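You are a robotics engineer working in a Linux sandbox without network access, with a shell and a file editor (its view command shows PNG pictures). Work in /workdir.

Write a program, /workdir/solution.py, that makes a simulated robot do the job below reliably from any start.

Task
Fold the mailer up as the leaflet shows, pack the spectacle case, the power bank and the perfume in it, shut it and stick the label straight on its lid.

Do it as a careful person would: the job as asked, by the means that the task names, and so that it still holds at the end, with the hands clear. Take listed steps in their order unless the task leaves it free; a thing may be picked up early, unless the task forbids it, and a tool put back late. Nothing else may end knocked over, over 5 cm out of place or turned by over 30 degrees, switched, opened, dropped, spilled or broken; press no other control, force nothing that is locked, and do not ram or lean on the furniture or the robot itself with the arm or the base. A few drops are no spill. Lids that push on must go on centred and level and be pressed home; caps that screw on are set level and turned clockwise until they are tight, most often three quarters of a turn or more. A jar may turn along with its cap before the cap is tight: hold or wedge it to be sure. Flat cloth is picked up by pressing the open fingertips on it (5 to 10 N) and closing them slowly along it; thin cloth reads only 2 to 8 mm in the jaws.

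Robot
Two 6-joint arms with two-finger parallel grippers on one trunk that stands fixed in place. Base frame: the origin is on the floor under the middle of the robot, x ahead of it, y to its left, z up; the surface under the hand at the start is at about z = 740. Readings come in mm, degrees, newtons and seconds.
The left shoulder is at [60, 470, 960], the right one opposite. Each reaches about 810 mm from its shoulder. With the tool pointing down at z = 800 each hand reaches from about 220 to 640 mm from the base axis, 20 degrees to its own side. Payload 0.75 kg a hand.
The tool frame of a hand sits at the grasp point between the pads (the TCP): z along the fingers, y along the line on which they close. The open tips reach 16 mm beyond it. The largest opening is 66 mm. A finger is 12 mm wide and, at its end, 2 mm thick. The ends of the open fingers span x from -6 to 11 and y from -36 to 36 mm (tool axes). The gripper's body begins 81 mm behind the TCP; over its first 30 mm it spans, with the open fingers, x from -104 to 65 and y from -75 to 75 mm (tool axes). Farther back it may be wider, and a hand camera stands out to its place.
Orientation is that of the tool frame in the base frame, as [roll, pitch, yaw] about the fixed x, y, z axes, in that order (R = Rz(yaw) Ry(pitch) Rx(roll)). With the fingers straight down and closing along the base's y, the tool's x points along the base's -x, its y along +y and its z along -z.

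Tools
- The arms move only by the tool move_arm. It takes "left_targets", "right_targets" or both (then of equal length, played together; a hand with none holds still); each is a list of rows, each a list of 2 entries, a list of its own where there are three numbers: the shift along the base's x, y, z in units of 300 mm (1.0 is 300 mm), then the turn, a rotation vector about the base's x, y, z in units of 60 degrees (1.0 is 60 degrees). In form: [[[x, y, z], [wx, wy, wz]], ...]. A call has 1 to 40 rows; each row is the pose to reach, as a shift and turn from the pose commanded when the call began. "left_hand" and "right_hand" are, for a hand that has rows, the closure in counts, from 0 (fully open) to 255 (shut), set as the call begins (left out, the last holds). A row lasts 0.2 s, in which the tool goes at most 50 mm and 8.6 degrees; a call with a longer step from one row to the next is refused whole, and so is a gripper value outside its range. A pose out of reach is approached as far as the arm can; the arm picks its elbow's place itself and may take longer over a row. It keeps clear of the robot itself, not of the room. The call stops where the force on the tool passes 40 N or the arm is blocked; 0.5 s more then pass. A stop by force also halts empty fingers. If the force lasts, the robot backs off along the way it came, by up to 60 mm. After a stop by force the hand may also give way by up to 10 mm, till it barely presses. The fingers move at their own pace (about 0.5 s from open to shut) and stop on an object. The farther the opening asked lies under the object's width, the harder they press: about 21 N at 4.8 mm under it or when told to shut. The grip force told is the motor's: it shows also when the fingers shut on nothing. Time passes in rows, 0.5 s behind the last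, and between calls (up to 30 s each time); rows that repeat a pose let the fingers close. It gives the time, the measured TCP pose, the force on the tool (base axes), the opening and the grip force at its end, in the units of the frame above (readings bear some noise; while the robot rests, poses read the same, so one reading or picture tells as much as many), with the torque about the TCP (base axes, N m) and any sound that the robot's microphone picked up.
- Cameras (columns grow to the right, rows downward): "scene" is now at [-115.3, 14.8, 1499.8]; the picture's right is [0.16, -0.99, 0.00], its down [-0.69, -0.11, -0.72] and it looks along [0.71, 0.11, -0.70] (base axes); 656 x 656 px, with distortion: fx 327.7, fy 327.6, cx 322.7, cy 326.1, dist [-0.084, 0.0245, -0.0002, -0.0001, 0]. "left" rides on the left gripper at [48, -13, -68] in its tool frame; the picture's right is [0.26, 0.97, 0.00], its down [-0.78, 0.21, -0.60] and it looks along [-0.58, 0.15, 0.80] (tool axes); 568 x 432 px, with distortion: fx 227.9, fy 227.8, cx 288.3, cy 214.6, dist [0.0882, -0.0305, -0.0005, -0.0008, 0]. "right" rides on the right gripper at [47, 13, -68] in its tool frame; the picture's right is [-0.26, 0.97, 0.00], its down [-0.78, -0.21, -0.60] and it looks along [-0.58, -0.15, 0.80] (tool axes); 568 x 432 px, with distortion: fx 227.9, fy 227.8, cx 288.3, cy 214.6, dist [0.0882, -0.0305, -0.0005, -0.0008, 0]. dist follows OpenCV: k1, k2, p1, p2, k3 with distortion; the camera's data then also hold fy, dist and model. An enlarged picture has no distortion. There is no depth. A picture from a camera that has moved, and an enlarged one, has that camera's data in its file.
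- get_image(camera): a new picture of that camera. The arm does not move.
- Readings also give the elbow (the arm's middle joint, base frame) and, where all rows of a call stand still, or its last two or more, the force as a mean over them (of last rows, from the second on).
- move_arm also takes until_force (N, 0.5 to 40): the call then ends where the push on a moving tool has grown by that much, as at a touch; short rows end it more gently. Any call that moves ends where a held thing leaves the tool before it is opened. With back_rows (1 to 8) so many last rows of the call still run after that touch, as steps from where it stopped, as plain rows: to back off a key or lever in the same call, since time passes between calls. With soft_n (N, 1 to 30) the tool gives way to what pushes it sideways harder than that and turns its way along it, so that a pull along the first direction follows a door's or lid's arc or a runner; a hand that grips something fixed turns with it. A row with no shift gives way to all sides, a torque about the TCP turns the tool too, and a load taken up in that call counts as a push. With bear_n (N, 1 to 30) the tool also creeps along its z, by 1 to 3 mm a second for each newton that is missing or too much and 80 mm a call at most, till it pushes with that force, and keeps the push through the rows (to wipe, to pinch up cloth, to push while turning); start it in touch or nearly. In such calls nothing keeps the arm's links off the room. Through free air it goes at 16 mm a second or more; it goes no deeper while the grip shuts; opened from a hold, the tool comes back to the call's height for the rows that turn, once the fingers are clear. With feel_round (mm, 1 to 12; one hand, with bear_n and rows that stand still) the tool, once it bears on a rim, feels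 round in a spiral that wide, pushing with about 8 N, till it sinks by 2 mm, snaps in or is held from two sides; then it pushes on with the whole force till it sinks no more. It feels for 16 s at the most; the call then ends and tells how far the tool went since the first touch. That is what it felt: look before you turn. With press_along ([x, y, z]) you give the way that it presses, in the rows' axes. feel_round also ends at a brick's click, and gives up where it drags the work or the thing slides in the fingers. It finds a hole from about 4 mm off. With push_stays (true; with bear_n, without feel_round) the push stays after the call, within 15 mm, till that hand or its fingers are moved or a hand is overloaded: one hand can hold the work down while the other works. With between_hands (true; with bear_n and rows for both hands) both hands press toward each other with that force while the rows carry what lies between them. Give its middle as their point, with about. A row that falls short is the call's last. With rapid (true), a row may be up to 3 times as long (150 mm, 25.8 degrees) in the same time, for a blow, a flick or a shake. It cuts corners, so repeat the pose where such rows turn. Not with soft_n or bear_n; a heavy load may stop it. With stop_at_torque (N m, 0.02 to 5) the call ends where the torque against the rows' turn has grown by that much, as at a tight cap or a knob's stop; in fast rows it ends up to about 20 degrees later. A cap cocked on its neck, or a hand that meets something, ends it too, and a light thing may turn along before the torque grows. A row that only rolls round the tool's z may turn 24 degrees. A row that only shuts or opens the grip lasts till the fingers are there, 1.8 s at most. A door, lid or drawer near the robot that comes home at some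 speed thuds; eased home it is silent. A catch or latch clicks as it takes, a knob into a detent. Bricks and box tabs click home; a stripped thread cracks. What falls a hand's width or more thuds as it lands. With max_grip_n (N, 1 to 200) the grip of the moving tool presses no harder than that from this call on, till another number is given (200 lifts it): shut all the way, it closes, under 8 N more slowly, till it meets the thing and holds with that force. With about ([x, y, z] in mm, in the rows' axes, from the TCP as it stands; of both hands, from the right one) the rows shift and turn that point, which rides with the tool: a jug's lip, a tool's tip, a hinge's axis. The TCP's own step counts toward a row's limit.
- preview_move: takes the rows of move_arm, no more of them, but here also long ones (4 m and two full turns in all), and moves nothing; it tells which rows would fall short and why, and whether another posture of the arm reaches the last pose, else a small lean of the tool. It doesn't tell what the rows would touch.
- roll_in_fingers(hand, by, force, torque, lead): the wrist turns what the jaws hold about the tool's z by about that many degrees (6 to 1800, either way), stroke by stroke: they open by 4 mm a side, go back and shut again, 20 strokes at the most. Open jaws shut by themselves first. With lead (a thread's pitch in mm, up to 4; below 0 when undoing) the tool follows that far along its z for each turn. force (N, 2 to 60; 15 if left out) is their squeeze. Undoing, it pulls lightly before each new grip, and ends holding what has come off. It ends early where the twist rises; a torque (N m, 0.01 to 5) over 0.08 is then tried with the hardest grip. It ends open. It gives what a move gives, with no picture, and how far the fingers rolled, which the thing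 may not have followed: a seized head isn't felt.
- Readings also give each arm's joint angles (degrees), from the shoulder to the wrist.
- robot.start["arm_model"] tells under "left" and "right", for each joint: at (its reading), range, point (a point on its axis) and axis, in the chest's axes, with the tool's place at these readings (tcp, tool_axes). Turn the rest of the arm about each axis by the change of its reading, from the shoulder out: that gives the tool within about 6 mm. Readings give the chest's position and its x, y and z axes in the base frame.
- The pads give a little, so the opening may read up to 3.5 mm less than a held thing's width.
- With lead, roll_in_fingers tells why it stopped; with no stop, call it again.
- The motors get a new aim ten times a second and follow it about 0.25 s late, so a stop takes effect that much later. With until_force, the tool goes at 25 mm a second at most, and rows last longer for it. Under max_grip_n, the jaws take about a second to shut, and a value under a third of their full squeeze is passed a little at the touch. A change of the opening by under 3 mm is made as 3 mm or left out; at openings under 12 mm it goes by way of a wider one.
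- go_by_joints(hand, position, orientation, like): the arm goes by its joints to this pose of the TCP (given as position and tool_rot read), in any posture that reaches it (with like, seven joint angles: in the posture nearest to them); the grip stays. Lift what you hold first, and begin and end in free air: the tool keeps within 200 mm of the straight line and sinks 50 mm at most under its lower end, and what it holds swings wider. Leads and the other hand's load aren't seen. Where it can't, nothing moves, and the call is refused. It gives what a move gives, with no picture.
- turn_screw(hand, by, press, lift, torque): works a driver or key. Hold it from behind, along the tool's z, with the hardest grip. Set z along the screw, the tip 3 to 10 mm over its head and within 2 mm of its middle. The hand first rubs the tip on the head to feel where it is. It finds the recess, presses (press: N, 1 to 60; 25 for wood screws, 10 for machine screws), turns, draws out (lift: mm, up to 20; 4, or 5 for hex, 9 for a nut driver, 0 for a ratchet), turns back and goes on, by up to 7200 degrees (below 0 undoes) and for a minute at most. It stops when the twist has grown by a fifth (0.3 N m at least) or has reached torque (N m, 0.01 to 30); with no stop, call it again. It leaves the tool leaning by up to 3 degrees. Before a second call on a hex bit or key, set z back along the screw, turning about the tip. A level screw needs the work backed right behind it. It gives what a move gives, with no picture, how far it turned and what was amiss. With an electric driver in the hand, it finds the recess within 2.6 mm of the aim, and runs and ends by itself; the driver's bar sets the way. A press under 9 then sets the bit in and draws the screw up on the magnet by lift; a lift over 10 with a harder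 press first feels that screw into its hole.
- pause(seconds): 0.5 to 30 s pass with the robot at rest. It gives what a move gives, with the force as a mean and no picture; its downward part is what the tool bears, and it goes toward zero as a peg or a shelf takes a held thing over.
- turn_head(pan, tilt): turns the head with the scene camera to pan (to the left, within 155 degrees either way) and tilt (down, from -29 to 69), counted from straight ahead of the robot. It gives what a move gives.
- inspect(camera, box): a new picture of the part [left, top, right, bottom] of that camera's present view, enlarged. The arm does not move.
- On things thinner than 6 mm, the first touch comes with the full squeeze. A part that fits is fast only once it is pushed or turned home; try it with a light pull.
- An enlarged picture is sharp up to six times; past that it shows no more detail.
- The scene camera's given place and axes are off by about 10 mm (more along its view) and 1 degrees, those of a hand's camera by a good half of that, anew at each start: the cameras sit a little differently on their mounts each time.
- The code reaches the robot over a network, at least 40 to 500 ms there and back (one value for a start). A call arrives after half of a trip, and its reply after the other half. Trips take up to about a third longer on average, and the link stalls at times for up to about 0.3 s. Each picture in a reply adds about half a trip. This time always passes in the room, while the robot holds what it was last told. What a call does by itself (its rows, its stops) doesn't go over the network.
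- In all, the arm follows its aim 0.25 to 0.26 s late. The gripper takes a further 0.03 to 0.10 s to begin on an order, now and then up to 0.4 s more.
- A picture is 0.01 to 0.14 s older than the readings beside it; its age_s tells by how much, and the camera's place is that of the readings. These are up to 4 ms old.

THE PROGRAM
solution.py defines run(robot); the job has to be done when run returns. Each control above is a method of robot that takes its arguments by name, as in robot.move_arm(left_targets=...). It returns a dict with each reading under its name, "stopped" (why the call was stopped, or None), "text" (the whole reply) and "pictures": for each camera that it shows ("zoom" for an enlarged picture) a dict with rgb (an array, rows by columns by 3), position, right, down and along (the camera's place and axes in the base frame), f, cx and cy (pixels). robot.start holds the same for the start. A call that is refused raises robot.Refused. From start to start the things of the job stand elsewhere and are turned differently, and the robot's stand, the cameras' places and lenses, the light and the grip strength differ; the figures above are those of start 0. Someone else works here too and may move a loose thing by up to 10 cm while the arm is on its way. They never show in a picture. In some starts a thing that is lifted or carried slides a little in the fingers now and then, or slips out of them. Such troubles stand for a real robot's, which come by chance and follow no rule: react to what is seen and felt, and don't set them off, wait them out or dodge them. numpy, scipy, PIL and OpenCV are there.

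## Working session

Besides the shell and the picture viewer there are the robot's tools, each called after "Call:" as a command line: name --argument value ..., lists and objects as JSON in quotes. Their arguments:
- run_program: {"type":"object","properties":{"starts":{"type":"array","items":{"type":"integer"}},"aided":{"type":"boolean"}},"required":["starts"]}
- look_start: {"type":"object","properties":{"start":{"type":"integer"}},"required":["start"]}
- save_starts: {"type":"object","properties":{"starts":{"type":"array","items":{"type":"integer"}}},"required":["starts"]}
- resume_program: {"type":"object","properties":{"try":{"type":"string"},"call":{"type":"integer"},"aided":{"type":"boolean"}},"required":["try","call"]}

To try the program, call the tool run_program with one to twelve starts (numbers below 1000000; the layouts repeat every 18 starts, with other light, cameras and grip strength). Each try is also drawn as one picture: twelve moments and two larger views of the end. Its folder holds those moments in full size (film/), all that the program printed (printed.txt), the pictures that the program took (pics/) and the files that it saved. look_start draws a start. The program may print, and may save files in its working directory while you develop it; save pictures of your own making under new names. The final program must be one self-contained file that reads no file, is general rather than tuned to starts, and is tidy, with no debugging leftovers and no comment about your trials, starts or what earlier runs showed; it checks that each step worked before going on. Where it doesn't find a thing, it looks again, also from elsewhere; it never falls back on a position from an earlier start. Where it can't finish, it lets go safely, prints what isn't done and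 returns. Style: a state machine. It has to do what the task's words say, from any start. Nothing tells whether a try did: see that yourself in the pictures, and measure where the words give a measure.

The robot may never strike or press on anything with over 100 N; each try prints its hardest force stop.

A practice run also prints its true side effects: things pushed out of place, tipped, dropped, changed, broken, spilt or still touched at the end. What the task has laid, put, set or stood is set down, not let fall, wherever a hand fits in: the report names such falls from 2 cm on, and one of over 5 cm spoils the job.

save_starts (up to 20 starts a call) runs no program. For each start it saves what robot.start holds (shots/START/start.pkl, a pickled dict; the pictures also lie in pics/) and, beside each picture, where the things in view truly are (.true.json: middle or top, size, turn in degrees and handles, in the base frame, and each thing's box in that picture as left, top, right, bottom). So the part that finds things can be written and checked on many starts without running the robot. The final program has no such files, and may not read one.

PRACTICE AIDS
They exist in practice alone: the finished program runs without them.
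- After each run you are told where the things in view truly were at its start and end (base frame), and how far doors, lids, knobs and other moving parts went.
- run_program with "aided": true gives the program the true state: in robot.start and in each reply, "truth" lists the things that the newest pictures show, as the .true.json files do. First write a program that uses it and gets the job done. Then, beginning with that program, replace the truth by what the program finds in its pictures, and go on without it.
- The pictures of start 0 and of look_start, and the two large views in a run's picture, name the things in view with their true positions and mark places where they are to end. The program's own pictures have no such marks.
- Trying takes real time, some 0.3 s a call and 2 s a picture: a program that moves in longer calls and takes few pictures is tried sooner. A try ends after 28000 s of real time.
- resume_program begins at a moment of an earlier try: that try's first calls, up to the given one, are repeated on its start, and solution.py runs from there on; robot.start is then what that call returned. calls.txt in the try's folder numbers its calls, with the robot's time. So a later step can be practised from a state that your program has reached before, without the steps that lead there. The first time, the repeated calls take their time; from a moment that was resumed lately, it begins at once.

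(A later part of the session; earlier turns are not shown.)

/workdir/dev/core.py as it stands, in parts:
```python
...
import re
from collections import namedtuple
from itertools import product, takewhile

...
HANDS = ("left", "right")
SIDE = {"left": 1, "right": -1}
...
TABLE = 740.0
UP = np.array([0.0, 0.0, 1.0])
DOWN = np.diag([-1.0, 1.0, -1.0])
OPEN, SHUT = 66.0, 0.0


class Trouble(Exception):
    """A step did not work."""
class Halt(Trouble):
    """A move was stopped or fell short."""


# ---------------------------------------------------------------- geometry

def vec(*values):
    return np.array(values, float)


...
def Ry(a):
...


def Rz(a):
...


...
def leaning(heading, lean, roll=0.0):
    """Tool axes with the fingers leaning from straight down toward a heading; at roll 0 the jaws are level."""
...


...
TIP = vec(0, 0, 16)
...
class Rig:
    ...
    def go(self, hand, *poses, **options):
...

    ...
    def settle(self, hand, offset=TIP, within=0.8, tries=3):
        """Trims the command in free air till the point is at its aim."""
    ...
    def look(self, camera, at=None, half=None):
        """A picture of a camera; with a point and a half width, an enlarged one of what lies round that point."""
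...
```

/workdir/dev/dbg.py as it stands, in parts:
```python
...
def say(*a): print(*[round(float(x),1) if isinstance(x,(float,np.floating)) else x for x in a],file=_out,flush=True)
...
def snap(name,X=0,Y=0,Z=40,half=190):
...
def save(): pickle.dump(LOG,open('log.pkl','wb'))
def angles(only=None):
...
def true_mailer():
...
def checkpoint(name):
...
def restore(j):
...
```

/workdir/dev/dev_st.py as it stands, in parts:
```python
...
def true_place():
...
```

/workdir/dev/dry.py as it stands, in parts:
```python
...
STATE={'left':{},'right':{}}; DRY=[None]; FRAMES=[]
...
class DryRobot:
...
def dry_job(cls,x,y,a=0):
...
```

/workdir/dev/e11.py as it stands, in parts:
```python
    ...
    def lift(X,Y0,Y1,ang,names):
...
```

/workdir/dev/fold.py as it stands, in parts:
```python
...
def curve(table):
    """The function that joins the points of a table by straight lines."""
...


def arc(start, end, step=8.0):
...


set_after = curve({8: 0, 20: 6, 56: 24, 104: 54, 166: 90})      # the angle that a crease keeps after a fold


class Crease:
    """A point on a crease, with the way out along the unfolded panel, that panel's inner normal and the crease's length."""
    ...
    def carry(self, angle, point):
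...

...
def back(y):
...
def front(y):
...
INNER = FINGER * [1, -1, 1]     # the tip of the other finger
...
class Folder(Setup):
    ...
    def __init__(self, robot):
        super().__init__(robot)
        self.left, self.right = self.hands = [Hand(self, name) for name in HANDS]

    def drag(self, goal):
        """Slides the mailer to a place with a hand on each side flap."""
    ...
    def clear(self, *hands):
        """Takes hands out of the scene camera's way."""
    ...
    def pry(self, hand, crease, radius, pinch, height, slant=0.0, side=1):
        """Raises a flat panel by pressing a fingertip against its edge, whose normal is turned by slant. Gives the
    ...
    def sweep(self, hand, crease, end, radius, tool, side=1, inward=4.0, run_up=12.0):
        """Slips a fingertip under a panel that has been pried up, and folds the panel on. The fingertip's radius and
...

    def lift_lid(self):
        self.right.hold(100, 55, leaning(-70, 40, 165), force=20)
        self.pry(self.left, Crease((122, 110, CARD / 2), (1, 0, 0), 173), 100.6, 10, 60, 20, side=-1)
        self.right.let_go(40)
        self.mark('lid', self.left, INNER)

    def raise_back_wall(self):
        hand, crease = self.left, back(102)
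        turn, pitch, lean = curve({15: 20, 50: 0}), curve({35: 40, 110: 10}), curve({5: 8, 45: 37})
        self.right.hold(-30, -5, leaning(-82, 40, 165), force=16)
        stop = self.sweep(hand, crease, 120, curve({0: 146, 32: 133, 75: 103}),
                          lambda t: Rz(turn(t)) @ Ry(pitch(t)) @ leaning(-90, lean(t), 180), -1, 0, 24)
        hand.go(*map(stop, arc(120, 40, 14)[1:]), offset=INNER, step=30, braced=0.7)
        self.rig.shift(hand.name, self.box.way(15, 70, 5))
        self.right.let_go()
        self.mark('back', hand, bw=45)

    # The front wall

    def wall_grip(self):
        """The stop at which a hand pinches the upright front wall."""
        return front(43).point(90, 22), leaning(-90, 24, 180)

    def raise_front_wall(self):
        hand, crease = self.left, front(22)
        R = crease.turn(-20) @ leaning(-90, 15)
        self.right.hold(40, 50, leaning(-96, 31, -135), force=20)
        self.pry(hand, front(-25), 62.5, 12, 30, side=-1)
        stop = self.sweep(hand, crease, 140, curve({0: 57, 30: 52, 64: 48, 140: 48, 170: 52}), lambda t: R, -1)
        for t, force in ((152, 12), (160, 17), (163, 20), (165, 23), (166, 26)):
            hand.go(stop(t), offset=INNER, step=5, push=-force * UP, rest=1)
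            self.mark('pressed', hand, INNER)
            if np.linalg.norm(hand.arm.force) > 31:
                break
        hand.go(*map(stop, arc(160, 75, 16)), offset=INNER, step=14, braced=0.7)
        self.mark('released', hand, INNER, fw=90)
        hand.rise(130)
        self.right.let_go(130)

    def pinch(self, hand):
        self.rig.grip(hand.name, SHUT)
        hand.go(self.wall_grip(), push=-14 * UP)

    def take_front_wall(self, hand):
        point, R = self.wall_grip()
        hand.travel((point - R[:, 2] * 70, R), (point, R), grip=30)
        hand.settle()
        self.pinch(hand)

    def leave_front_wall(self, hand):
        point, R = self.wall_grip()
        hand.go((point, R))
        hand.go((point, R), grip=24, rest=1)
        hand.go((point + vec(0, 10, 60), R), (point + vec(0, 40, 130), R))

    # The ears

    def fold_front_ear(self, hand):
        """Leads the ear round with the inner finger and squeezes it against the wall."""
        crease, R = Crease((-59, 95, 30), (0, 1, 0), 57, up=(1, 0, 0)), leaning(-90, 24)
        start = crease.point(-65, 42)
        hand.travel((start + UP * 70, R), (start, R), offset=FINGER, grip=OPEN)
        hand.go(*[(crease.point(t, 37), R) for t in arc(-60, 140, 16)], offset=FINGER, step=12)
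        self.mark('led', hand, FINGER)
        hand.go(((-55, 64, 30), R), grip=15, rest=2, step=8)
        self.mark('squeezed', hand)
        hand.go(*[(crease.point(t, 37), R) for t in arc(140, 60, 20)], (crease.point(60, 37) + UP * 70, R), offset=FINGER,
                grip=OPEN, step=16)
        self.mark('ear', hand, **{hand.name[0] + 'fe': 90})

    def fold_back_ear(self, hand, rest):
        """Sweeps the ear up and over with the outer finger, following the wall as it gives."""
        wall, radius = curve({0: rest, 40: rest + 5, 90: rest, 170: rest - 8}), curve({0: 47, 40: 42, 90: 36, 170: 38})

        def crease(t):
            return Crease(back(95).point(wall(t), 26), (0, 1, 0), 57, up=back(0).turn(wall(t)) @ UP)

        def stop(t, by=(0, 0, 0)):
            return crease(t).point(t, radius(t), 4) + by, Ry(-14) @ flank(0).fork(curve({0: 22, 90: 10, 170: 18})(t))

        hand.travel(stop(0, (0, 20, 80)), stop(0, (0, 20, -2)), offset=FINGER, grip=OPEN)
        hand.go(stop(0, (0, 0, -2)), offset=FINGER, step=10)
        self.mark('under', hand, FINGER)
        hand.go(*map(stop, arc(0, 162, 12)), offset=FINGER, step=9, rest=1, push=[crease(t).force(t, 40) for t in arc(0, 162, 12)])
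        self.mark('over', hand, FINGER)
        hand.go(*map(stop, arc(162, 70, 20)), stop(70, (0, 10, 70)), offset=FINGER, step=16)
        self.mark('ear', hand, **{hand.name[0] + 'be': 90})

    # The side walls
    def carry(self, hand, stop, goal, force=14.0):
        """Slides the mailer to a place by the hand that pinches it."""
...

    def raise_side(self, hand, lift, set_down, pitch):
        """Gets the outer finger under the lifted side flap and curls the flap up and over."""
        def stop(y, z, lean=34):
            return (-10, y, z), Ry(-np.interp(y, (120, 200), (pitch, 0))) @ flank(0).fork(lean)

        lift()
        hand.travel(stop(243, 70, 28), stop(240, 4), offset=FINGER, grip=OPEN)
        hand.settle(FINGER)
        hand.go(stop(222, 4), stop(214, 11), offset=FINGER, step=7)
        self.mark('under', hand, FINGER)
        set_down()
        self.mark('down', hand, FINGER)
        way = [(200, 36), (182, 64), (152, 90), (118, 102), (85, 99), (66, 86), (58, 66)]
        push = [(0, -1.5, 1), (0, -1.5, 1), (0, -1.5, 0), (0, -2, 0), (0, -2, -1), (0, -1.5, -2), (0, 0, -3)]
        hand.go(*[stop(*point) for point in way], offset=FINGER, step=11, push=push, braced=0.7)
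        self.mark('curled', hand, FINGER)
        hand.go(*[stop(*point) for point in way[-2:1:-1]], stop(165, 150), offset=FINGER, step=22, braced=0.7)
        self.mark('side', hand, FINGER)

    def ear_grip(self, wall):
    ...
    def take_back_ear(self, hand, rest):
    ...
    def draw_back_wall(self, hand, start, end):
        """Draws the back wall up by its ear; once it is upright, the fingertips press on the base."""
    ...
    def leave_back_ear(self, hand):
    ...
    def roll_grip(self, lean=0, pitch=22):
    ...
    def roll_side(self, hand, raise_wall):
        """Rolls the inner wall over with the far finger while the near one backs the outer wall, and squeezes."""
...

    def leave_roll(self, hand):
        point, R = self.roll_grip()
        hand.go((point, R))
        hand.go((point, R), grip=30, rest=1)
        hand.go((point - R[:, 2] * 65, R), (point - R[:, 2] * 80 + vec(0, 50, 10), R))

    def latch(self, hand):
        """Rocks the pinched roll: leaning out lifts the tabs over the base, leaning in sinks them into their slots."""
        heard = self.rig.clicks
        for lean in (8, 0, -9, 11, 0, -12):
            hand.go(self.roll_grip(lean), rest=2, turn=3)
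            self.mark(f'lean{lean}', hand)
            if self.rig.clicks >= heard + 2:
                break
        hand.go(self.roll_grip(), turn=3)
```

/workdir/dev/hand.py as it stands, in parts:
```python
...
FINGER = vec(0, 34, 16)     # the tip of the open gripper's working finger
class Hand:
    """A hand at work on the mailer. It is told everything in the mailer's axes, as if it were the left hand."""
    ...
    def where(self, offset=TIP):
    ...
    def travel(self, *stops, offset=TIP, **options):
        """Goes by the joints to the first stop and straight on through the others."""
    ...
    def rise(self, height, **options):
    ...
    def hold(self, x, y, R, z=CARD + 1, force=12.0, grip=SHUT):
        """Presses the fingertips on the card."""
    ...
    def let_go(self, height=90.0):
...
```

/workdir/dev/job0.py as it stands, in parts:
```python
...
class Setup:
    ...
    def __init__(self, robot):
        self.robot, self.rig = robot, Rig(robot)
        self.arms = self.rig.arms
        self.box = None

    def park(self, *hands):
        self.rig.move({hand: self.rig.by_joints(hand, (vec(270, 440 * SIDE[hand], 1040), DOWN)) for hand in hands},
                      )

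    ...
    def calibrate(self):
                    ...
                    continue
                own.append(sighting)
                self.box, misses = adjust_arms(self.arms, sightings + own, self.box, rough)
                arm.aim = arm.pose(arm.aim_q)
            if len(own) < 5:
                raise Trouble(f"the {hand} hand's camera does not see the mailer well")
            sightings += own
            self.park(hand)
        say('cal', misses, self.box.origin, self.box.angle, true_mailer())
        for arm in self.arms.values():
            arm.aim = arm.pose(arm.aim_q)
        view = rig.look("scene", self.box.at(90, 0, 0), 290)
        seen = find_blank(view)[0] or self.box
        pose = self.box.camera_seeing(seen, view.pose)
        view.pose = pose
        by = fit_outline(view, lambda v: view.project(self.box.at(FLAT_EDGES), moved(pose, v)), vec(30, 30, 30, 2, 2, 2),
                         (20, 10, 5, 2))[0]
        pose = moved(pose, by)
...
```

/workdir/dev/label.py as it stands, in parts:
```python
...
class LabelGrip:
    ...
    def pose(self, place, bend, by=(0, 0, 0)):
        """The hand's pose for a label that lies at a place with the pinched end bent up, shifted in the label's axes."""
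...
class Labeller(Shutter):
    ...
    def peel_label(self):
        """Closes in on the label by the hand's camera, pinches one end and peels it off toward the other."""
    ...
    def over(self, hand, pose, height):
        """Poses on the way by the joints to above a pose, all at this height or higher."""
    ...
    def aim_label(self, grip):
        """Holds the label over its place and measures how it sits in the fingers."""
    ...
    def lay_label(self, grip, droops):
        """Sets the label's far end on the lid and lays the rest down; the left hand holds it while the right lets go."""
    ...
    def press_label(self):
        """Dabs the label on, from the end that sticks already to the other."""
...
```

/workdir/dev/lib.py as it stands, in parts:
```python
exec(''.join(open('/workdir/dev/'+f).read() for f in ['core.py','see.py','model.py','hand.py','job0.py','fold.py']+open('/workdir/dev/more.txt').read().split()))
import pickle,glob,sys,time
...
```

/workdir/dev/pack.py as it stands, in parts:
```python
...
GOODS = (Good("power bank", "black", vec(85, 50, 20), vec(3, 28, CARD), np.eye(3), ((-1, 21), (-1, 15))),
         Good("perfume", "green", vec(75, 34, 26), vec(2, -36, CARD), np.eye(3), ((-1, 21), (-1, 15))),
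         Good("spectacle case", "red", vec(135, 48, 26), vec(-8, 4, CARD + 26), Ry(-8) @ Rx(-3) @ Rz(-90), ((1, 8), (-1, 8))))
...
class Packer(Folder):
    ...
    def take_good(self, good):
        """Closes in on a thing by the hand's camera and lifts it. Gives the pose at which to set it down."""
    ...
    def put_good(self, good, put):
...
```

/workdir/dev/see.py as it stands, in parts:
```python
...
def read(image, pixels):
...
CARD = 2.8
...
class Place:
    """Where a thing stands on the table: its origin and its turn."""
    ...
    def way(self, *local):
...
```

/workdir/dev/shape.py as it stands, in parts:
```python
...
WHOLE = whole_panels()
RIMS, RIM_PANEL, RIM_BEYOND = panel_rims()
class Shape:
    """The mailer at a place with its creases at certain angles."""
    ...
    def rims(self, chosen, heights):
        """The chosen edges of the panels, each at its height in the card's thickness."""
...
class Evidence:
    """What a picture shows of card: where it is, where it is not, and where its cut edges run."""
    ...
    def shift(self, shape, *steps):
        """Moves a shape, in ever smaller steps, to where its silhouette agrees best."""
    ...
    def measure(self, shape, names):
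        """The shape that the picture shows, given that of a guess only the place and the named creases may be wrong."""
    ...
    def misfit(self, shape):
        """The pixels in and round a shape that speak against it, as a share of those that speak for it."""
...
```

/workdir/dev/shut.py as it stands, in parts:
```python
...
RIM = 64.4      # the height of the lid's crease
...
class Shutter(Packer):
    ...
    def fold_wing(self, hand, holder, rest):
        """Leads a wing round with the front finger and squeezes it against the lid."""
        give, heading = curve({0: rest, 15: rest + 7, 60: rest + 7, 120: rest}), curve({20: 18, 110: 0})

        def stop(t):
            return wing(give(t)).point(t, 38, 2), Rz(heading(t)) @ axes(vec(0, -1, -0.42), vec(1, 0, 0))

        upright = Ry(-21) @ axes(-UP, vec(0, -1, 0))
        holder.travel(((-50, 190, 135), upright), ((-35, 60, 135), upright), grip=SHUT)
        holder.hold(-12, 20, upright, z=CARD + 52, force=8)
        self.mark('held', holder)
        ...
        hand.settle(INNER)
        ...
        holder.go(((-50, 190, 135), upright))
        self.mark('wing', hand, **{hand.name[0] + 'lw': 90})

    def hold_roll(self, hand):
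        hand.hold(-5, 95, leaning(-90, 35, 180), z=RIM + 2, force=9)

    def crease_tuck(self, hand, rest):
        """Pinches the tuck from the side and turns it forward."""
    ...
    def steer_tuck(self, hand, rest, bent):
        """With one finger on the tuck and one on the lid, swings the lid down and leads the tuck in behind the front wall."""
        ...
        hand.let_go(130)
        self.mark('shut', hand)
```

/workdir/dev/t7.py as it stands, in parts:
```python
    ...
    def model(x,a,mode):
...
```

```bash
cd /workdir/dev; mkdir -p old; cp fold.py pack.py shut.py label.py job0.py hand.py goods.py old/; python3 - <<'E'
# ---- job0: see / expect
s=open('job0.py').read()
s=s.replace('''        self.box = None

''','''        self.box, self.angles = None, dict.fromkeys(WHOLE, 0.0)

''',1)
s=s.replace('''for hand in hands},
                      )''','''for hand in hands})''')
s=s.replace('''        say('cal', misses, self.box.origin, self.box.angle, true_mailer())
''','''        say('cal', misses)
''')
s+='''        if np.linalg.norm(rig.scene_error[:3]) > 45 or np.linalg.norm(rig.scene_error[3:]) > 4 or np.median(misses) > 2:
            raise Trouble("the cameras do not agree on where the mailer is")

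    def see(self, *creases):
        """Measures where the mailer is and how the named creases stand."""
        shape = Shape(self.box, self.angles)
        for margin in (50, 150):
            points = shape.rims(RIM_PANEL >= 0, 0.0)[0]
            low, high = points.min(0), points.max(0)
            seen = Evidence(self.rig.look("scene", (low + high) / 2, max(180, (high - low).max() / 2) + margin))
            shape = seen.measure(shape, creases)
            self.seen(shape, creases, seen.misfit(shape))
            if seen.misfit(shape) < 0.1:
                self.box, self.angles = shape.place, shape.angles
                return
        raise Trouble("the mailer does not look as it should")

    def expect(self, limits, *creases):
        """Checks by sight that creases stand within limits, and measures others along with them."""
        self.angles.update({name: np.mean(limit) for name, limit in limits.items()})
        self.see(*limits, *creases)
        for name, (low, high) in limits.items():
            if not low <= self.angles[name] <= high:
                raise Trouble(f"the {name} crease stands at {self.angles[name]:.0f} degrees")
'''
open('job0.py','w').write(s)

# ---- fold
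s=open('fold.py').read()
s=s.replace('''set_after = curve({8: 0, 20: 6, 56: 24, 104: 54, 166: 90})      # the angle that a crease keeps after a fold


''','''''').replace("+ 2)\n\n\n\nclass","+ 2)\n\n\nclass")
s=s.replace('''        self.left, self.right = self.hands = [Hand(self, name) for name in HANDS]
''','''        self.left, self.right = self.hands = [Hand(self, name) for name in HANDS]
        self.holding = dict.fromkeys(HANDS)     # the part of the mailer that each hand has hold of
''')
a=s.index("    def lift_lid(self):"); b=s.index("    def wall_grip(self):")
s=s[:a]+'''    def lift_lid(self):
        self.right.hold(100, 55, leaning(-70, 40, 165), force=20)
        self.pry(self.left, Crease((122, 110, CARD / 2), (1, 0, 0), 173), 100.6, 10, 60, 20, side=-1)
        self.right.let_go(40)
        self.mark('lid', self.left, INNER)

    def raise_back_wall(self):
        hand, crease = self.left, back(102)
        turn, pitch, lean = curve({15: 20, 50: 0}), curve({35: 40, 110: 10}), curve({5: 8, 45: 37})
        self.right.hold(-30, -5, leaning(-82, 40, 165), force=16)
        stop = self.sweep(hand, crease, 120, curve({0: 146, 32: 133, 75: 103}),
                          lambda t: Rz(turn(t)) @ Ry(pitch(t)) @ leaning(-90, lean(t), 180), -1, 0, 24)
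        hand.go(*map(stop, arc(120, 40, 14)[1:]), offset=INNER, step=30, braced=0.7)
        self.rig.shift(hand.name, self.box.way(15, 70, 5))
        self.right.let_go()

    # The front wall

'''+s[b:]
a=s.index("    def raise_front_wall(self):"); b=s.index("        stop = self.sweep(hand, crease, 140")
s=s[:a]+'''    def hold_base(self):
        if self.holding["right"] != "base":
            self.right.hold(40, 50, leaning(-96, 31, -135), force=20)
            self.holding["right"] = "base"

    def lift_front_wall(self):
        self.hold_base()
        self.pry(self.left, front(-25), 62.5, 12, 30, side=-1)

    def raise_front_wall(self):
        hand, crease = self.left, front(22)
        R = crease.turn(-20) @ leaning(-90, 15)
        self.hold_base()
'''+s[b:]
s=s.replace('''        self.mark('released', hand, INNER, fw=90)
        hand.rise(130)
        self.right.let_go(130)

    def pinch(self, hand):
        self.rig.grip(hand.name, SHUT)
        hand.go(self.wall_grip(), push=-14 * UP)

    def take_front_wall(self, hand):
        point, R = self.wall_grip()
        hand.travel((point - R[:, 2] * 70, R), (point, R), grip=30)
        hand.settle()
        self.pinch(hand)
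''','''        hand.rise(130)
        self.right.let_go(130)
        self.holding["right"] = None

    def take_front_wall(self, hand):
        """Pinches the front wall and presses it down; if the other hand had it, that one lets go."""
        if self.holding[hand.name] == "front":
            return
        point, R = self.wall_grip()
        hand.travel((point - R[:, 2] * 70, R), (point, R), grip=30)
        hand.settle()
        self.rig.grip(hand.name, SHUT)
        hand.go((point, R), push=-14 * UP)
        for other in self.hands:
            if self.holding[other.name] == "front":
                self.leave_front_wall(other)
        self.holding[hand.name] = "front"
''')
s=s.replace('''        hand.go((point + vec(0, 10, 60), R), (point + vec(0, 40, 130), R))
''','''        hand.go((point + vec(0, 10, 60), R), (point + vec(0, 40, 130), R))
        self.holding[hand.name] = None
''')
s=s.replace('''(crease.point(60, 37) + UP * 70, R), offset=FINGER,
                grip=OPEN, step=16)
        self.mark('ear', hand, **{hand.name[0] + 'fe': 90})
''','''(crease.point(60, 37) + UP * 70, R), offset=FINGER,
                grip=OPEN, step=16)
        hand.go(((-20, 180, 120), R))
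''')
s=s.replace('''stop(70, (0, 10, 70)), offset=FINGER, step=16)
        self.mark('ear', hand, **{hand.name[0] + 'be': 90})
''','''stop(70, (0, 10, 70)), offset=FINGER, step=16)
        hand.go(stop(70, (-20, 100, 70)), offset=FINGER)
''')
s=s.replace('''        self.mark('side', hand, FINGER)
''','')
s=s.replace('''    def leave_roll(self, hand):''','''    def take_roll(self, hand):
        if self.holding[hand.name] != "roll":
            point, R = self.roll_grip()
            hand.travel((point - R[:, 2] * 80 + vec(0, 50, 10), R), (point - R[:, 2] * 65, R), (point, R), grip=36)
            hand.settle()
            self.rig.grip(hand.name, SHUT)
            hand.go((point, R), push=-8 * UP)
            self.holding[hand.name] = "roll"

    def leave_roll(self, hand):''')
s=s.replace('''        hand.go((point - R[:, 2] * 65, R), (point - R[:, 2] * 80 + vec(0, 50, 10), R))
''','''        hand.go((point - R[:, 2] * 65, R), (point - R[:, 2] * 80 + vec(0, 50, 10), R))
        self.holding[hand.name] = None
''')
s=s.replace('''            if self.rig.clicks >= heard + 2:
                break
        hand.go(self.roll_grip(), turn=3)''','''            if self.rig.clicks >= heard + 2:
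                hand.go(self.roll_grip(), turn=3, push=-8 * UP)
                self.holding[hand.name] = "roll"
                return
        raise Trouble(f"the {hand.name} wall's tabs do not click")''')
s=s.replace('''    def latch(self, hand):''','''    def latch(self, hand, heard):''').replace('''        heard = self.rig.clicks
''','')
open('fold.py','w').write(s)

s=open('shut.py').read()
s=s.replace('''        self.mark('wing', hand, **{hand.name[0] + 'lw': 90})
''','').replace('''        self.mark('shut', hand)
''','')
s=s.replace('''        hand.hold(-5, 95, leaning(-90, 35, 180), z=RIM + 2, force=9)
''','''        if self.holding[hand.name] != "rim":
            hand.hold(-5, 95, leaning(-90, 35, 180), z=RIM + 2, force=9)
            self.holding[hand.name] = "rim"
''').replace("def hold_roll","def hold_rim")
open('shut.py','w').write(s)
E
cat > job.py <<'E'


# ---------------------------------------------------------------- the state machine

class Job(Labeller):
    """Each state does one step and checks it. After trouble the hands withdraw and the step is tried anew."""

    def bring_blank(self, goal, *creases):
        """Drags the blank till it lies near a place."""
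        for _ in range(3):
            if np.linalg.norm(self.box.origin - goal.origin) < 22 and abs(self.box.angle - goal.angle) < 5:
                return
            self.drag(goal)
            self.see(*creases)
        raise Trouble("the mailer does not slide")

    def do_lid_edge(self):
        self.bring_blank(Place(315, 0, 20), "lid")
        if self.angles["lid"] + self.angles["back"] < 2.5:
            self.lift_lid()
            self.see("lid")
            require(self.angles["lid"] >= 2.5, "the lid has fallen back flat")

    def do_back_wall(self):
        self.raise_back_wall()
        self.clear()
        self.expect({"back": (36, 70)})

    def do_front_edge(self):
        self.bring_blank(Place(414, 10, -2), "back")
        for _ in range(3):
            if self.angles["front"] >= 6:
                return
            self.lift_front_wall()
            self.see("front", "back")
        require(self.angles["front"] >= 6, "the front wall has fallen back flat")

    def do_front_wall(self):
        self.raise_front_wall()
        self.clear()
        self.angles.update({f"{side} front ear": -45.0 for side in HANDS})
        self.expect({"front": (82, 102)}, "left front ear", "right front ear", "back")

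    def do_front_ear(self, side):
        hand, holder = self.pair(side)
        self.take_front_wall(holder)
        self.fold_front_ear(hand)
        self.expect({f"{side} front ear": (72, 108)}, "back")

    def do_back_ear(self, side):
        hand, holder = self.pair(side)
        self.take_front_wall(holder)
        self.fold_back_ear(hand, self.angles["back"])
        self.expect({f"{side} back ear": (68, 108)}, "back")

    def do_left_flap(self):
        holder, hinge, (point, R) = self.right, Crease((59, 45, 0), (-1, 0, 0), 0), self.wall_grip()
        self.take_front_wall(holder)
        self.carry(holder, (point, R), Place(390, -5, -16))
        self.see("back")
        self.raise_side(self.left, holder, (point, R), (hinge.carry(16, point), hinge.turn(16) @ R), 8)
        self.leave_front_wall(holder)
        self.expect({"left outer": (30, 70), "left top": (15, 70)}, "back")

    def do_left_roll(self):
        holder, rest, heard = self.right, self.angles["back"], self.rig.clicks
        self.take_back_ear(holder, rest)
        self.draw_back_wall(holder, rest, 68)
        self.roll_side(self.left, lambda: self.draw_back_wall(holder, 68, 86))
        self.latch(self.left, heard)
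        self.leave_back_ear(holder)
        self.rolled("left")

    def do_right_flap(self):
        holder, hinge, (point, R) = self.left, Crease((0, 99.4, 0), (0, -1, 0), 0), self.roll_grip()
        self.take_roll(holder)
        self.carry(holder, (point, R), Place(390, 125, 16), 10)
        self.see("back", "lid")
        self.raise_side(self.right, holder, (point, R), (hinge.carry(7, vec(*point)), self.roll_grip(10)[1]), 19)
        self.expect({"right outer": (30, 70), "right top": (15, 70)})

    def do_right_roll(self):
        heard = self.rig.clicks
        self.take_roll(self.left)
        self.carry(self.left, self.roll_grip(), Place(390, 75, 16))
        self.see("right outer", "right top")
        self.roll_side(self.right, lambda: None)
        self.latch(self.right, heard)
        self.leave_roll(self.right)
        self.rolled("right")

    def rolled(self, side):
        self.angles.update({"front": 90.0, "back": 90.0, f"{side} front ear": 90.0, f"{side} back ear": 90.0,
                            f"{side} outer": 90.0, f"{side} top": 85.0, f"{side} inner": 95.0})

    def do_place(self):
        self.take_roll(self.left)
        self.carry(self.left, self.roll_grip(), Place(380, 20, 0), 4)
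        self.leave_roll(self.left)
        self.clear()
        self.expect({"left outer": (80, 100), "right outer": (80, 100)}, "lid")
        self.park(*HANDS)

    def do_pack(self, good):
        self.put_good(good, self.take_good(good))
        self.park("left")
        self.see("lid")

    def do_wing(self, side):
        hand, holder = self.pair(side)
        self.fold_wing(hand, holder, self.angles["lid"])
        self.clear()
        self.expect({f"{side} wing": (78, 108)}, "lid")

    def do_tuck(self):
        self.hold_rim(self.right)
        self.crease_tuck(self.left, self.angles["lid"])
        self.expect({"tuck": (28, 62)})

    def do_shut(self):
        self.hold_rim(self.right)
        self.steer_tuck(self.left, self.angles["lid"], self.angles["tuck"])
        self.right.let_go(130)
        self.holding["right"] = None
        self.clear()
        self.angles["tuck"] = 90.0
        self.expect({"lid": (86, 96)})

    def do_label(self):
        self.park(*HANDS)
        grip = self.peel_label()
        self.lay_label(grip, self.aim_label(grip))
        self.press_label()
        self.park("left")

    def pair(self, side):
        """The hand on a side and the other one."""
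        return self.hands[::SIDE[side]]

    def withdraw(self):
        """Lets go of the mailer and takes both hands away from it."""
        for hand in self.hands:
            p, R = hand.arm.pose()
            hand.arm.trim = np.zeros(3)
            if p[2] < TABLE + 150:
                self.rig.go(hand.name, (p, R))
                self.rig.grip(hand.name, min(OPEN, hand.arm.gap + 20))
                self.rig.go(hand.name, (p - R[:, 2] * 30 + UP * 20, R), step=12)
                hand.rise(150, step=20)
            self.holding[hand.name] = None
        self.clear()

    def states(self):
        """The states by name, in their order: what each does, what to look at after trouble, and where to go on then."""
        return {
            "find the mailer": (self.survey, None, "find the mailer"),
            "calibrate": (self.calibrate, None, "find the mailer"),
            "lift the lid": (self.do_lid_edge, ["lid"], "lift the lid"),
            "raise the back wall": (self.do_back_wall, ["back", "lid"], "lift the lid"),
            "lift the front wall": (self.do_front_edge, ["front", "back"], "lift the front wall"),
            "raise the front wall": (self.do_front_wall, ["front", "back"], "lift the front wall"),
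            **{f"fold the {side} {end} ear": (partial(action, side), [f"{side} {end} ear", "front", "back"], f"fold the {side} {end} ear")
               for side in HANDS[::-1] for end, action in (("front", self.do_front_ear), ("back", self.do_back_ear))},
            "raise the left flap": (self.do_left_flap, ["left outer", "left top", "back"], "raise the left flap"),
            "roll the left wall": (self.do_left_roll, ["back", "left outer", "left top"], "roll the left wall"),
            "raise the right flap": (self.do_right_flap, ["right outer", "right top"], "raise the right flap"),
            "roll the right wall": (self.do_right_roll, ["right outer", "right top"], "roll the right wall"),
            "place the mailer": (self.do_place, ["lid"], "place the mailer"),
            **{f"pack the {good.name}": (partial(self.do_pack, good), ["lid"], f"pack the {good.name}") for good in GOODS},
            **{f"fold the {side} wing": (partial(self.do_wing, side), ["lid"], f"fold the {side} wing") for side in HANDS},
            "fold the tuck": (self.do_tuck, ["lid", "tuck"], "fold the tuck"),
            "shut the lid": (self.do_shut, ["lid", "tuck"], "shut the lid"),
            "stick the label": (self.do_label, [], "stick the label"),
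        }

    def run(self, state="find the mailer"):
        states, troubles = self.states(), Counter()
        order = [*states, "done"]
        while state != "done":
            action, creases, fallback = states[state]
            try:
                self.enter(state)
                action()
                state = order[order.index(state) + 1]
            except (Trouble, self.robot.Refused) as trouble:
                say(f"TROUBLE {state}: {trouble}")
                self.mark('trouble', self.left)
                troubles[state] += 1
                self.withdraw()
                if troubles[state] >= TRIES:
                    print("Not done: " + ", ".join(order[order.index(state):-1]) + f" ({trouble}).")
                    return
                if creases is not None:
                    self.see(*creases)
                state = fallback
        print("The mailer is folded, packed, shut and labelled.")
E
python3 - <<'E'
s=open('/workdir/dev/fold.py').read()
s=s.replace('''    def raise_side(self, hand, lift, set_down, pitch):
        """Gets the outer finger under the lifted side flap and curls the flap up and over."""''','''    def raise_side(self, hand, holder, held, tilted, pitch):
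        """While the holder tilts the mailer, gets the outer finger under the side flap; then curls the flap up and over."""''')
s=s.replace("        lift()\n","        holder.go(tilted, step=12)\n").replace("        set_down()\n","        holder.go(held, step=10, turn=4)\n        holder.go(held, push=-14 * UP)\n")
open('/workdir/dev/fold.py','w').write(s)
s=open('/workdir/dev/core.py').read()
s=s.replace("from collections import namedtuple\n","from collections import Counter, namedtuple\nfrom functools import partial\n")
s=s.replace('''    """A move was stopped or fell short."""

''','''    """A move was stopped or fell short."""


def require(condition, complaint):
    if not condition:
        raise Trouble(complaint)

''',1)
s=s.replace("OPEN, SHUT = 66.0, 0.0\n","OPEN, SHUT = 66.0, 0.0\nTRIES = 3\n")
open('/workdir/dev/core.py','w').write(s)
E
echo "goods.py shape.py pack.py shut.py label.py job.py" > more.txt
cat > main.py <<'E'
TN={'front':'front wall','back':'back wall','lid':'lid','tuck':'tuck flap'}
for _s in HANDS: TN.update({f'{_s} front ear':f'{_s} front ear',f'{_s} back ear':f'{_s} back ear',f'{_s} outer':f'{_s} outer wall',f'{_s} top':f'{_s} wall top',f'{_s} inner':f'{_s} inner wall',f'{_s} wing':f'{_s} lid wing'})
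def tru(n): t=TRUTH.get('mailer '+TN[n]); return '-' if not t else f"{t['now']:.0f}{'' if t['t']==NOW[0] else '?'}"
def _seen(j,sh,names,mis):
    LOG[-1].update(name='see '+j.state[-12:],shape=(vec(*sh.place.origin[:2],sh.place.angle),dict(sh.angles)),names=names)
    p=vec(*sh.place.origin[:2],sh.place.angle)
    say('   see',len(LOG)-1,p,p-true_place() if 'mailer' in TRUTH else '',f'{mis:.3f}',' '.join(f"{n}={sh.angles[n]:.0f}/{tru(n)}" for n in names),'tilt',TRUTH['mailer']['tilt'] if 'mailer' in TRUTH else '')
def _enter(j,state):
    j.state=state; n=j.entered=getattr(j,'entered',-1)+1
    if state==STOP_AT: raise SystemExit
    if j.box is not None and not j.__dict__.pop('fresh',0): checkpoint(str(n))
    say('##',n,state,NOW[0],angles()); save()
def _mark2(j,tag,h,off=TIP,**k):
    if 'mailer' not in TRUTH or j.box is None: return
    if j.state.endswith('label'):
        a=h.arm; j.rig.look('scene',a.point()*[1,1,0]+vec(0,40*(a.point()[1]>-150),820),100,name=tag); t=TRUTH['label']; say('  ',tag,'tip',a.point(),'F',a.force,'g',a.gap,'lab',vec(*t['centre']),t['yaw'],t['tilt'])
    elif tag in SKIP: say('  ',tag,h.name[0],h.where(off),'F',h.mirror*(j.box.R.T@h.arm.force),'g',h.arm.gap)
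    else: snap(tag,20,0,50,230); say('  ',tag,len(LOG)-1,h.name[0],h.where(off),'F',h.mirror*(j.box.R.T@h.arm.force),'g',h.arm.gap,angles(),true_mailer(),'t',TRUTH['mailer']['tilt'])
Job.seen=_seen; Job.enter=_enter; Job.mark=_mark2
@guarded
def run(robot):
    j=JOB[0]=Job(robot); state='find the mailer'
    if restore(j): state=globals().get('FROM') or j.state; j.fresh=1; j.entered-=1
    try: j.run(state)
    except SystemExit: pass
    say('END',j.state,angles())
E
cat > cfg.py <<'E'
STOP_AT=None; TRIES=2
SKIP={'led','lid','pressed','lean8','lean0','lean-9','lean11','lean-12','behind','held','turned','above'}
E
cat > b.sh <<'E'
#!/bin/bash
# b.sh [RUN ckname startN]
cd /workdir/dev; CK="$*" ./mk.sh core.py see.py model.py goods.py shape.py hand.py job0.py fold.py pack.py shut.py label.py job.py dbg.py dev_st.py cfg.py main.py
E
sed -i "s/\['core.py','see.py','model.py','hand.py','job0.py','fold.py'\]+open('\/workdir\/dev\/more.txt').read().split()/'core.py see.py model.py goods.py shape.py hand.py job0.py fold.py pack.py shut.py label.py job.py'.split()/" lib.py
cat > d4.py <<'E'
# dry run of the state machine: d4.py [v] [python to exec]
import sys
exec(open('lib.py').read()); exec(open('dry.py').read())
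VERBOSE='v' in sys.argv[1:]
TYP={'lid':5,'back':44,'front':9,'left outer':47,'right outer':47,'left top':35,'right top':35,'tuck':44}
for a in sys.argv[1:]:
    if '=' in a: exec(a)
def sync(j):
    for n,a in j.angles.items():
        w=n.split(' ',1)
        if w[0] in HANDS: STATE[w[0]][w[1]]=a
        else: state(**{n:a})
def see(j,*names):
    if j.state=='lift the lid' and getattr(j,'pried',0): j.angles['lid']=TYP['lid']
    if j.state=='raise the back wall': j.angles['back']=TYP['back']
    if j.state=='lift the front wall' and 'front' in names: j.angles['front']=TYP['front']
    if j.state=='fold the right back ear': j.angles['back']=TYP['back']-10
    sync(j)
def enter(j,s):
    j.state=s; sync(j); print('##',s); j.rig.clicks=0
    if s=='stick the label': raise SystemExit
def mark(j,tag,h,off=None,**k):
    if tag=='trouble': raise SystemExit
    if tag=='lid': j.pried=1
    if tag=='lean-9': j.rig.clicks+=2
    if tag=='drawn': j.angles['back']=70 if j.angles['back']<60 else 88; sync(j)
    if tag=='r112' and h.name=='right': state('right',outer=90,top=90,inner=90)
    if tag.startswith('steer'): a,b=eval(tag[5:]); state(lid=a,tuck=b)
    if VERBOSE: print('--',tag)
Job.see=see; Job.enter=enter; Job.mark=mark; Job.do_pack=lambda j,g:None; DryRobot.Refused=KeyError
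j=dry_job(Job,320,60,-20)
try: j.run('lift the lid')
except SystemExit: print('rows',j.robot.rows,'calls',j.robot.calls)
E
./b.sh; time python3 d4.py 2>&1 | cut -c1-170
```

```text
## lift the lid
drag:1132 r n=14 [  40. -140.    5.] [ 43.  38.  94.  12.  38. -46.] feeder=-6
pry:1174 l n=1 [169.  98.  68.] [ 37.  39.  78.   8.  65. 164.]  ROOM=11
   pry 0.5/7.0 0.5/0.0 0.5/0.0 0.5/0.0 2.5/0.0 5.5/-0.0 10.5/0.0 15.5/-0.0 21.5/0.0 27.5/-0.0 33.5/0.0 39.5/0.0 45.5/0.0 51.5/0.0 57.5/0.0 63.5/-0.0
## raise the back wall
   level 0.39999999999997726 [229. 102.   3.]
## lift the front wall
drag:1132 r n=16 [  40. -140.    5.] [ 39.  41.  89.   6.  39. -23.] feeder=2
hold:946 r n=18 [ 40. -50.  11.] [38. 49. 76. 39. 43. 53.] r.wing/block=0
   pry 0.5/7.0 0.5/0.0 0.5/0.0 0.5/0.0 2.5/0.0 5.5/0.0 10.5/0.0 15.5/-0.0 21.5/-0.0 27.5/0.0 33.5/0.0
## raise the front wall
   level 0.3999999999998636 [-128.   22.    3.]
## fold the right front ear
fold_front_ear:1285 r n=14 [-69. -67.  30.] [ 50.  34. 101.  30.  30. -63.] feeder=2
## fold the right back ear
fold_back_ear:1303 r n=21 [  77. -130.   27.] [35. 39. 92. 21. 27. 18.] feeder=-11
## fold the left front ear
## fold the left back ear
## raise the left flap
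raise_side:1326 l n=7 [-10. 212.  23.] [ 20.  38.  98.  46.  51. -28.] items=-6
raise_side:1335 l n=24 [-13.  30.  85.] [44. 34. 91. 44. 40. -5.] other=18
raise_side:1335 r n=24 [-59. -43.  23.] [ 56.  34. 101.  19.  22. 146.] other=18
## roll the left wall
roll_side:1379 l n=3 [-10.  77.  54.] [ 45.  31. 105.  40.  18. -11.] l.inner/finger=-7
roll_side:1379 l n=2 [-10.  79.  40.] [ 49.  33. 101.  -1.  21.  32.] l.inner/rail=-10
latch:1404 l n=3 [-8. 94. 25.] [ 50.  35. 100. -13.  23.  43.] l.inner/rail=-17 l.wing/block=5
latch:1404 l n=4 [-8. 95. 25.] [ 56.  40.  89. -31.  44.  63.] other=18 l.lid/block=5 l.inner/rail=-12
latch:1407 l n=4 [-8. 94. 25.] [ 53.  37.  95. -25.  33.  56.] l.inner/rail=-14
## raise the right flap
carry:1315 l n=2 [-8. 94. 25.] [ 53.  37.  95. -25.  33.  56.] l.lid/block=0 l.wing/block=1
carry:1317 l n=8 [-8. 95. 25.] [ 52.  24. 120. -39.  33. 100.] l.lid/block=-8 l.tuck/block=-5 l.inner/finger=-6 l.wing/block=-2 r.lid/block=-10 r.tuck/block=-8
carry:1318 l n=3 [-8. 95. 25.] [ 52.  24. 120. -39.  33. 100.] l.lid/block=0 l.wing/block=1
raise_side:1325 l n=4 [-8. 98. 25.] [ 49.  21. 128. -52.  19. 111.] l.lid/block=1 l.inner/finger=-6 l.wing/block=-1
raise_side:1326 r n=26 [ -10. -212.   23.] [ 33.  46.  82.  44.  50. -11.] feeder=-0
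raise_side:1330 l n=3 [-8. 95. 25.] [ 52.  24. 120. -39.  33. 100.] l.lid/block=0 l.wing/block=-0
raise_side:1335 r n=24 [-16. -30.  84.] [55. 46. 71. 30. 31. 12.] other=19 r.tuck/block=-5
raise_side:1335 l n=24 [-8. 95. 25.] [ 52.  24. 120. -39.  33. 100.] other=17 l.lid/block=0 l.wing/block=1
raise_side:1337 r n=10 [ -13. -137.  169.] [43. 32. 76. 34. 53.  8.] r.tuck/block=-1
raise_side:1337 l n=10 [-8. 95. 25.] [ 52.  24. 120. -39.  33. 100.] l.lid/block=0 l.wing/block=1
## roll the right wall
roll_side:1370 r n=6 [  -3. -198.   73.] [ 31.  30. 105.  67.  32. -47.] feeder=2
roll_side:1379 r n=2 [-10. -79.  40.] [55. 41. 85. -6. 29. 40.] r.lid/block=1 r.tuck/block=3 r.wing/block=1
roll_side:1379 r n=2 [-10. -85.  29.] [ 58.  44.  79. -18.  39.  53.] r.lid/block=2 r.wing/block=1
latch:1404 r n=4 [ -8. -94.  25.] [ 60.  50.  69. -27.  55.  61.] other=15 r.lid/block=0 r.wing/block=1
leave_roll:1396 r n=3 [ -8. -94.  25.] [ 58.  46.  77. -22.  42.  56.] r.lid/block=0 r.wing/block=1
## place the mailer
## pack the power bank
## pack the perfume
## pack the spectacle case
## fold the left wing
fold_wing:1541 l n=4 [ 61.  61. 118.] [  27.   37.  102.   94.   56. -134.] l.wing/rail=-1
## fold the right wing
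fold_wing:1541 r n=4 [ 61. -61. 118.] [  31.   39.   97.   95.   52. -131.] r.wing/rail=-1
## fold the tuck
## shut the lid
steer_tuck:1592 r n=11 [ -5. -95.  66.] [ 41.  30. 104.  53.  33.  89.] r.lid/cam=1 r.wing/cam=1
## stick the label
rows 1664 calls 250
real	0m11.346s
user	0m11.120s
sys	0m0.129s
```

```bash
cd /workdir/dev
./b.sh
```

```text
(no output)
```

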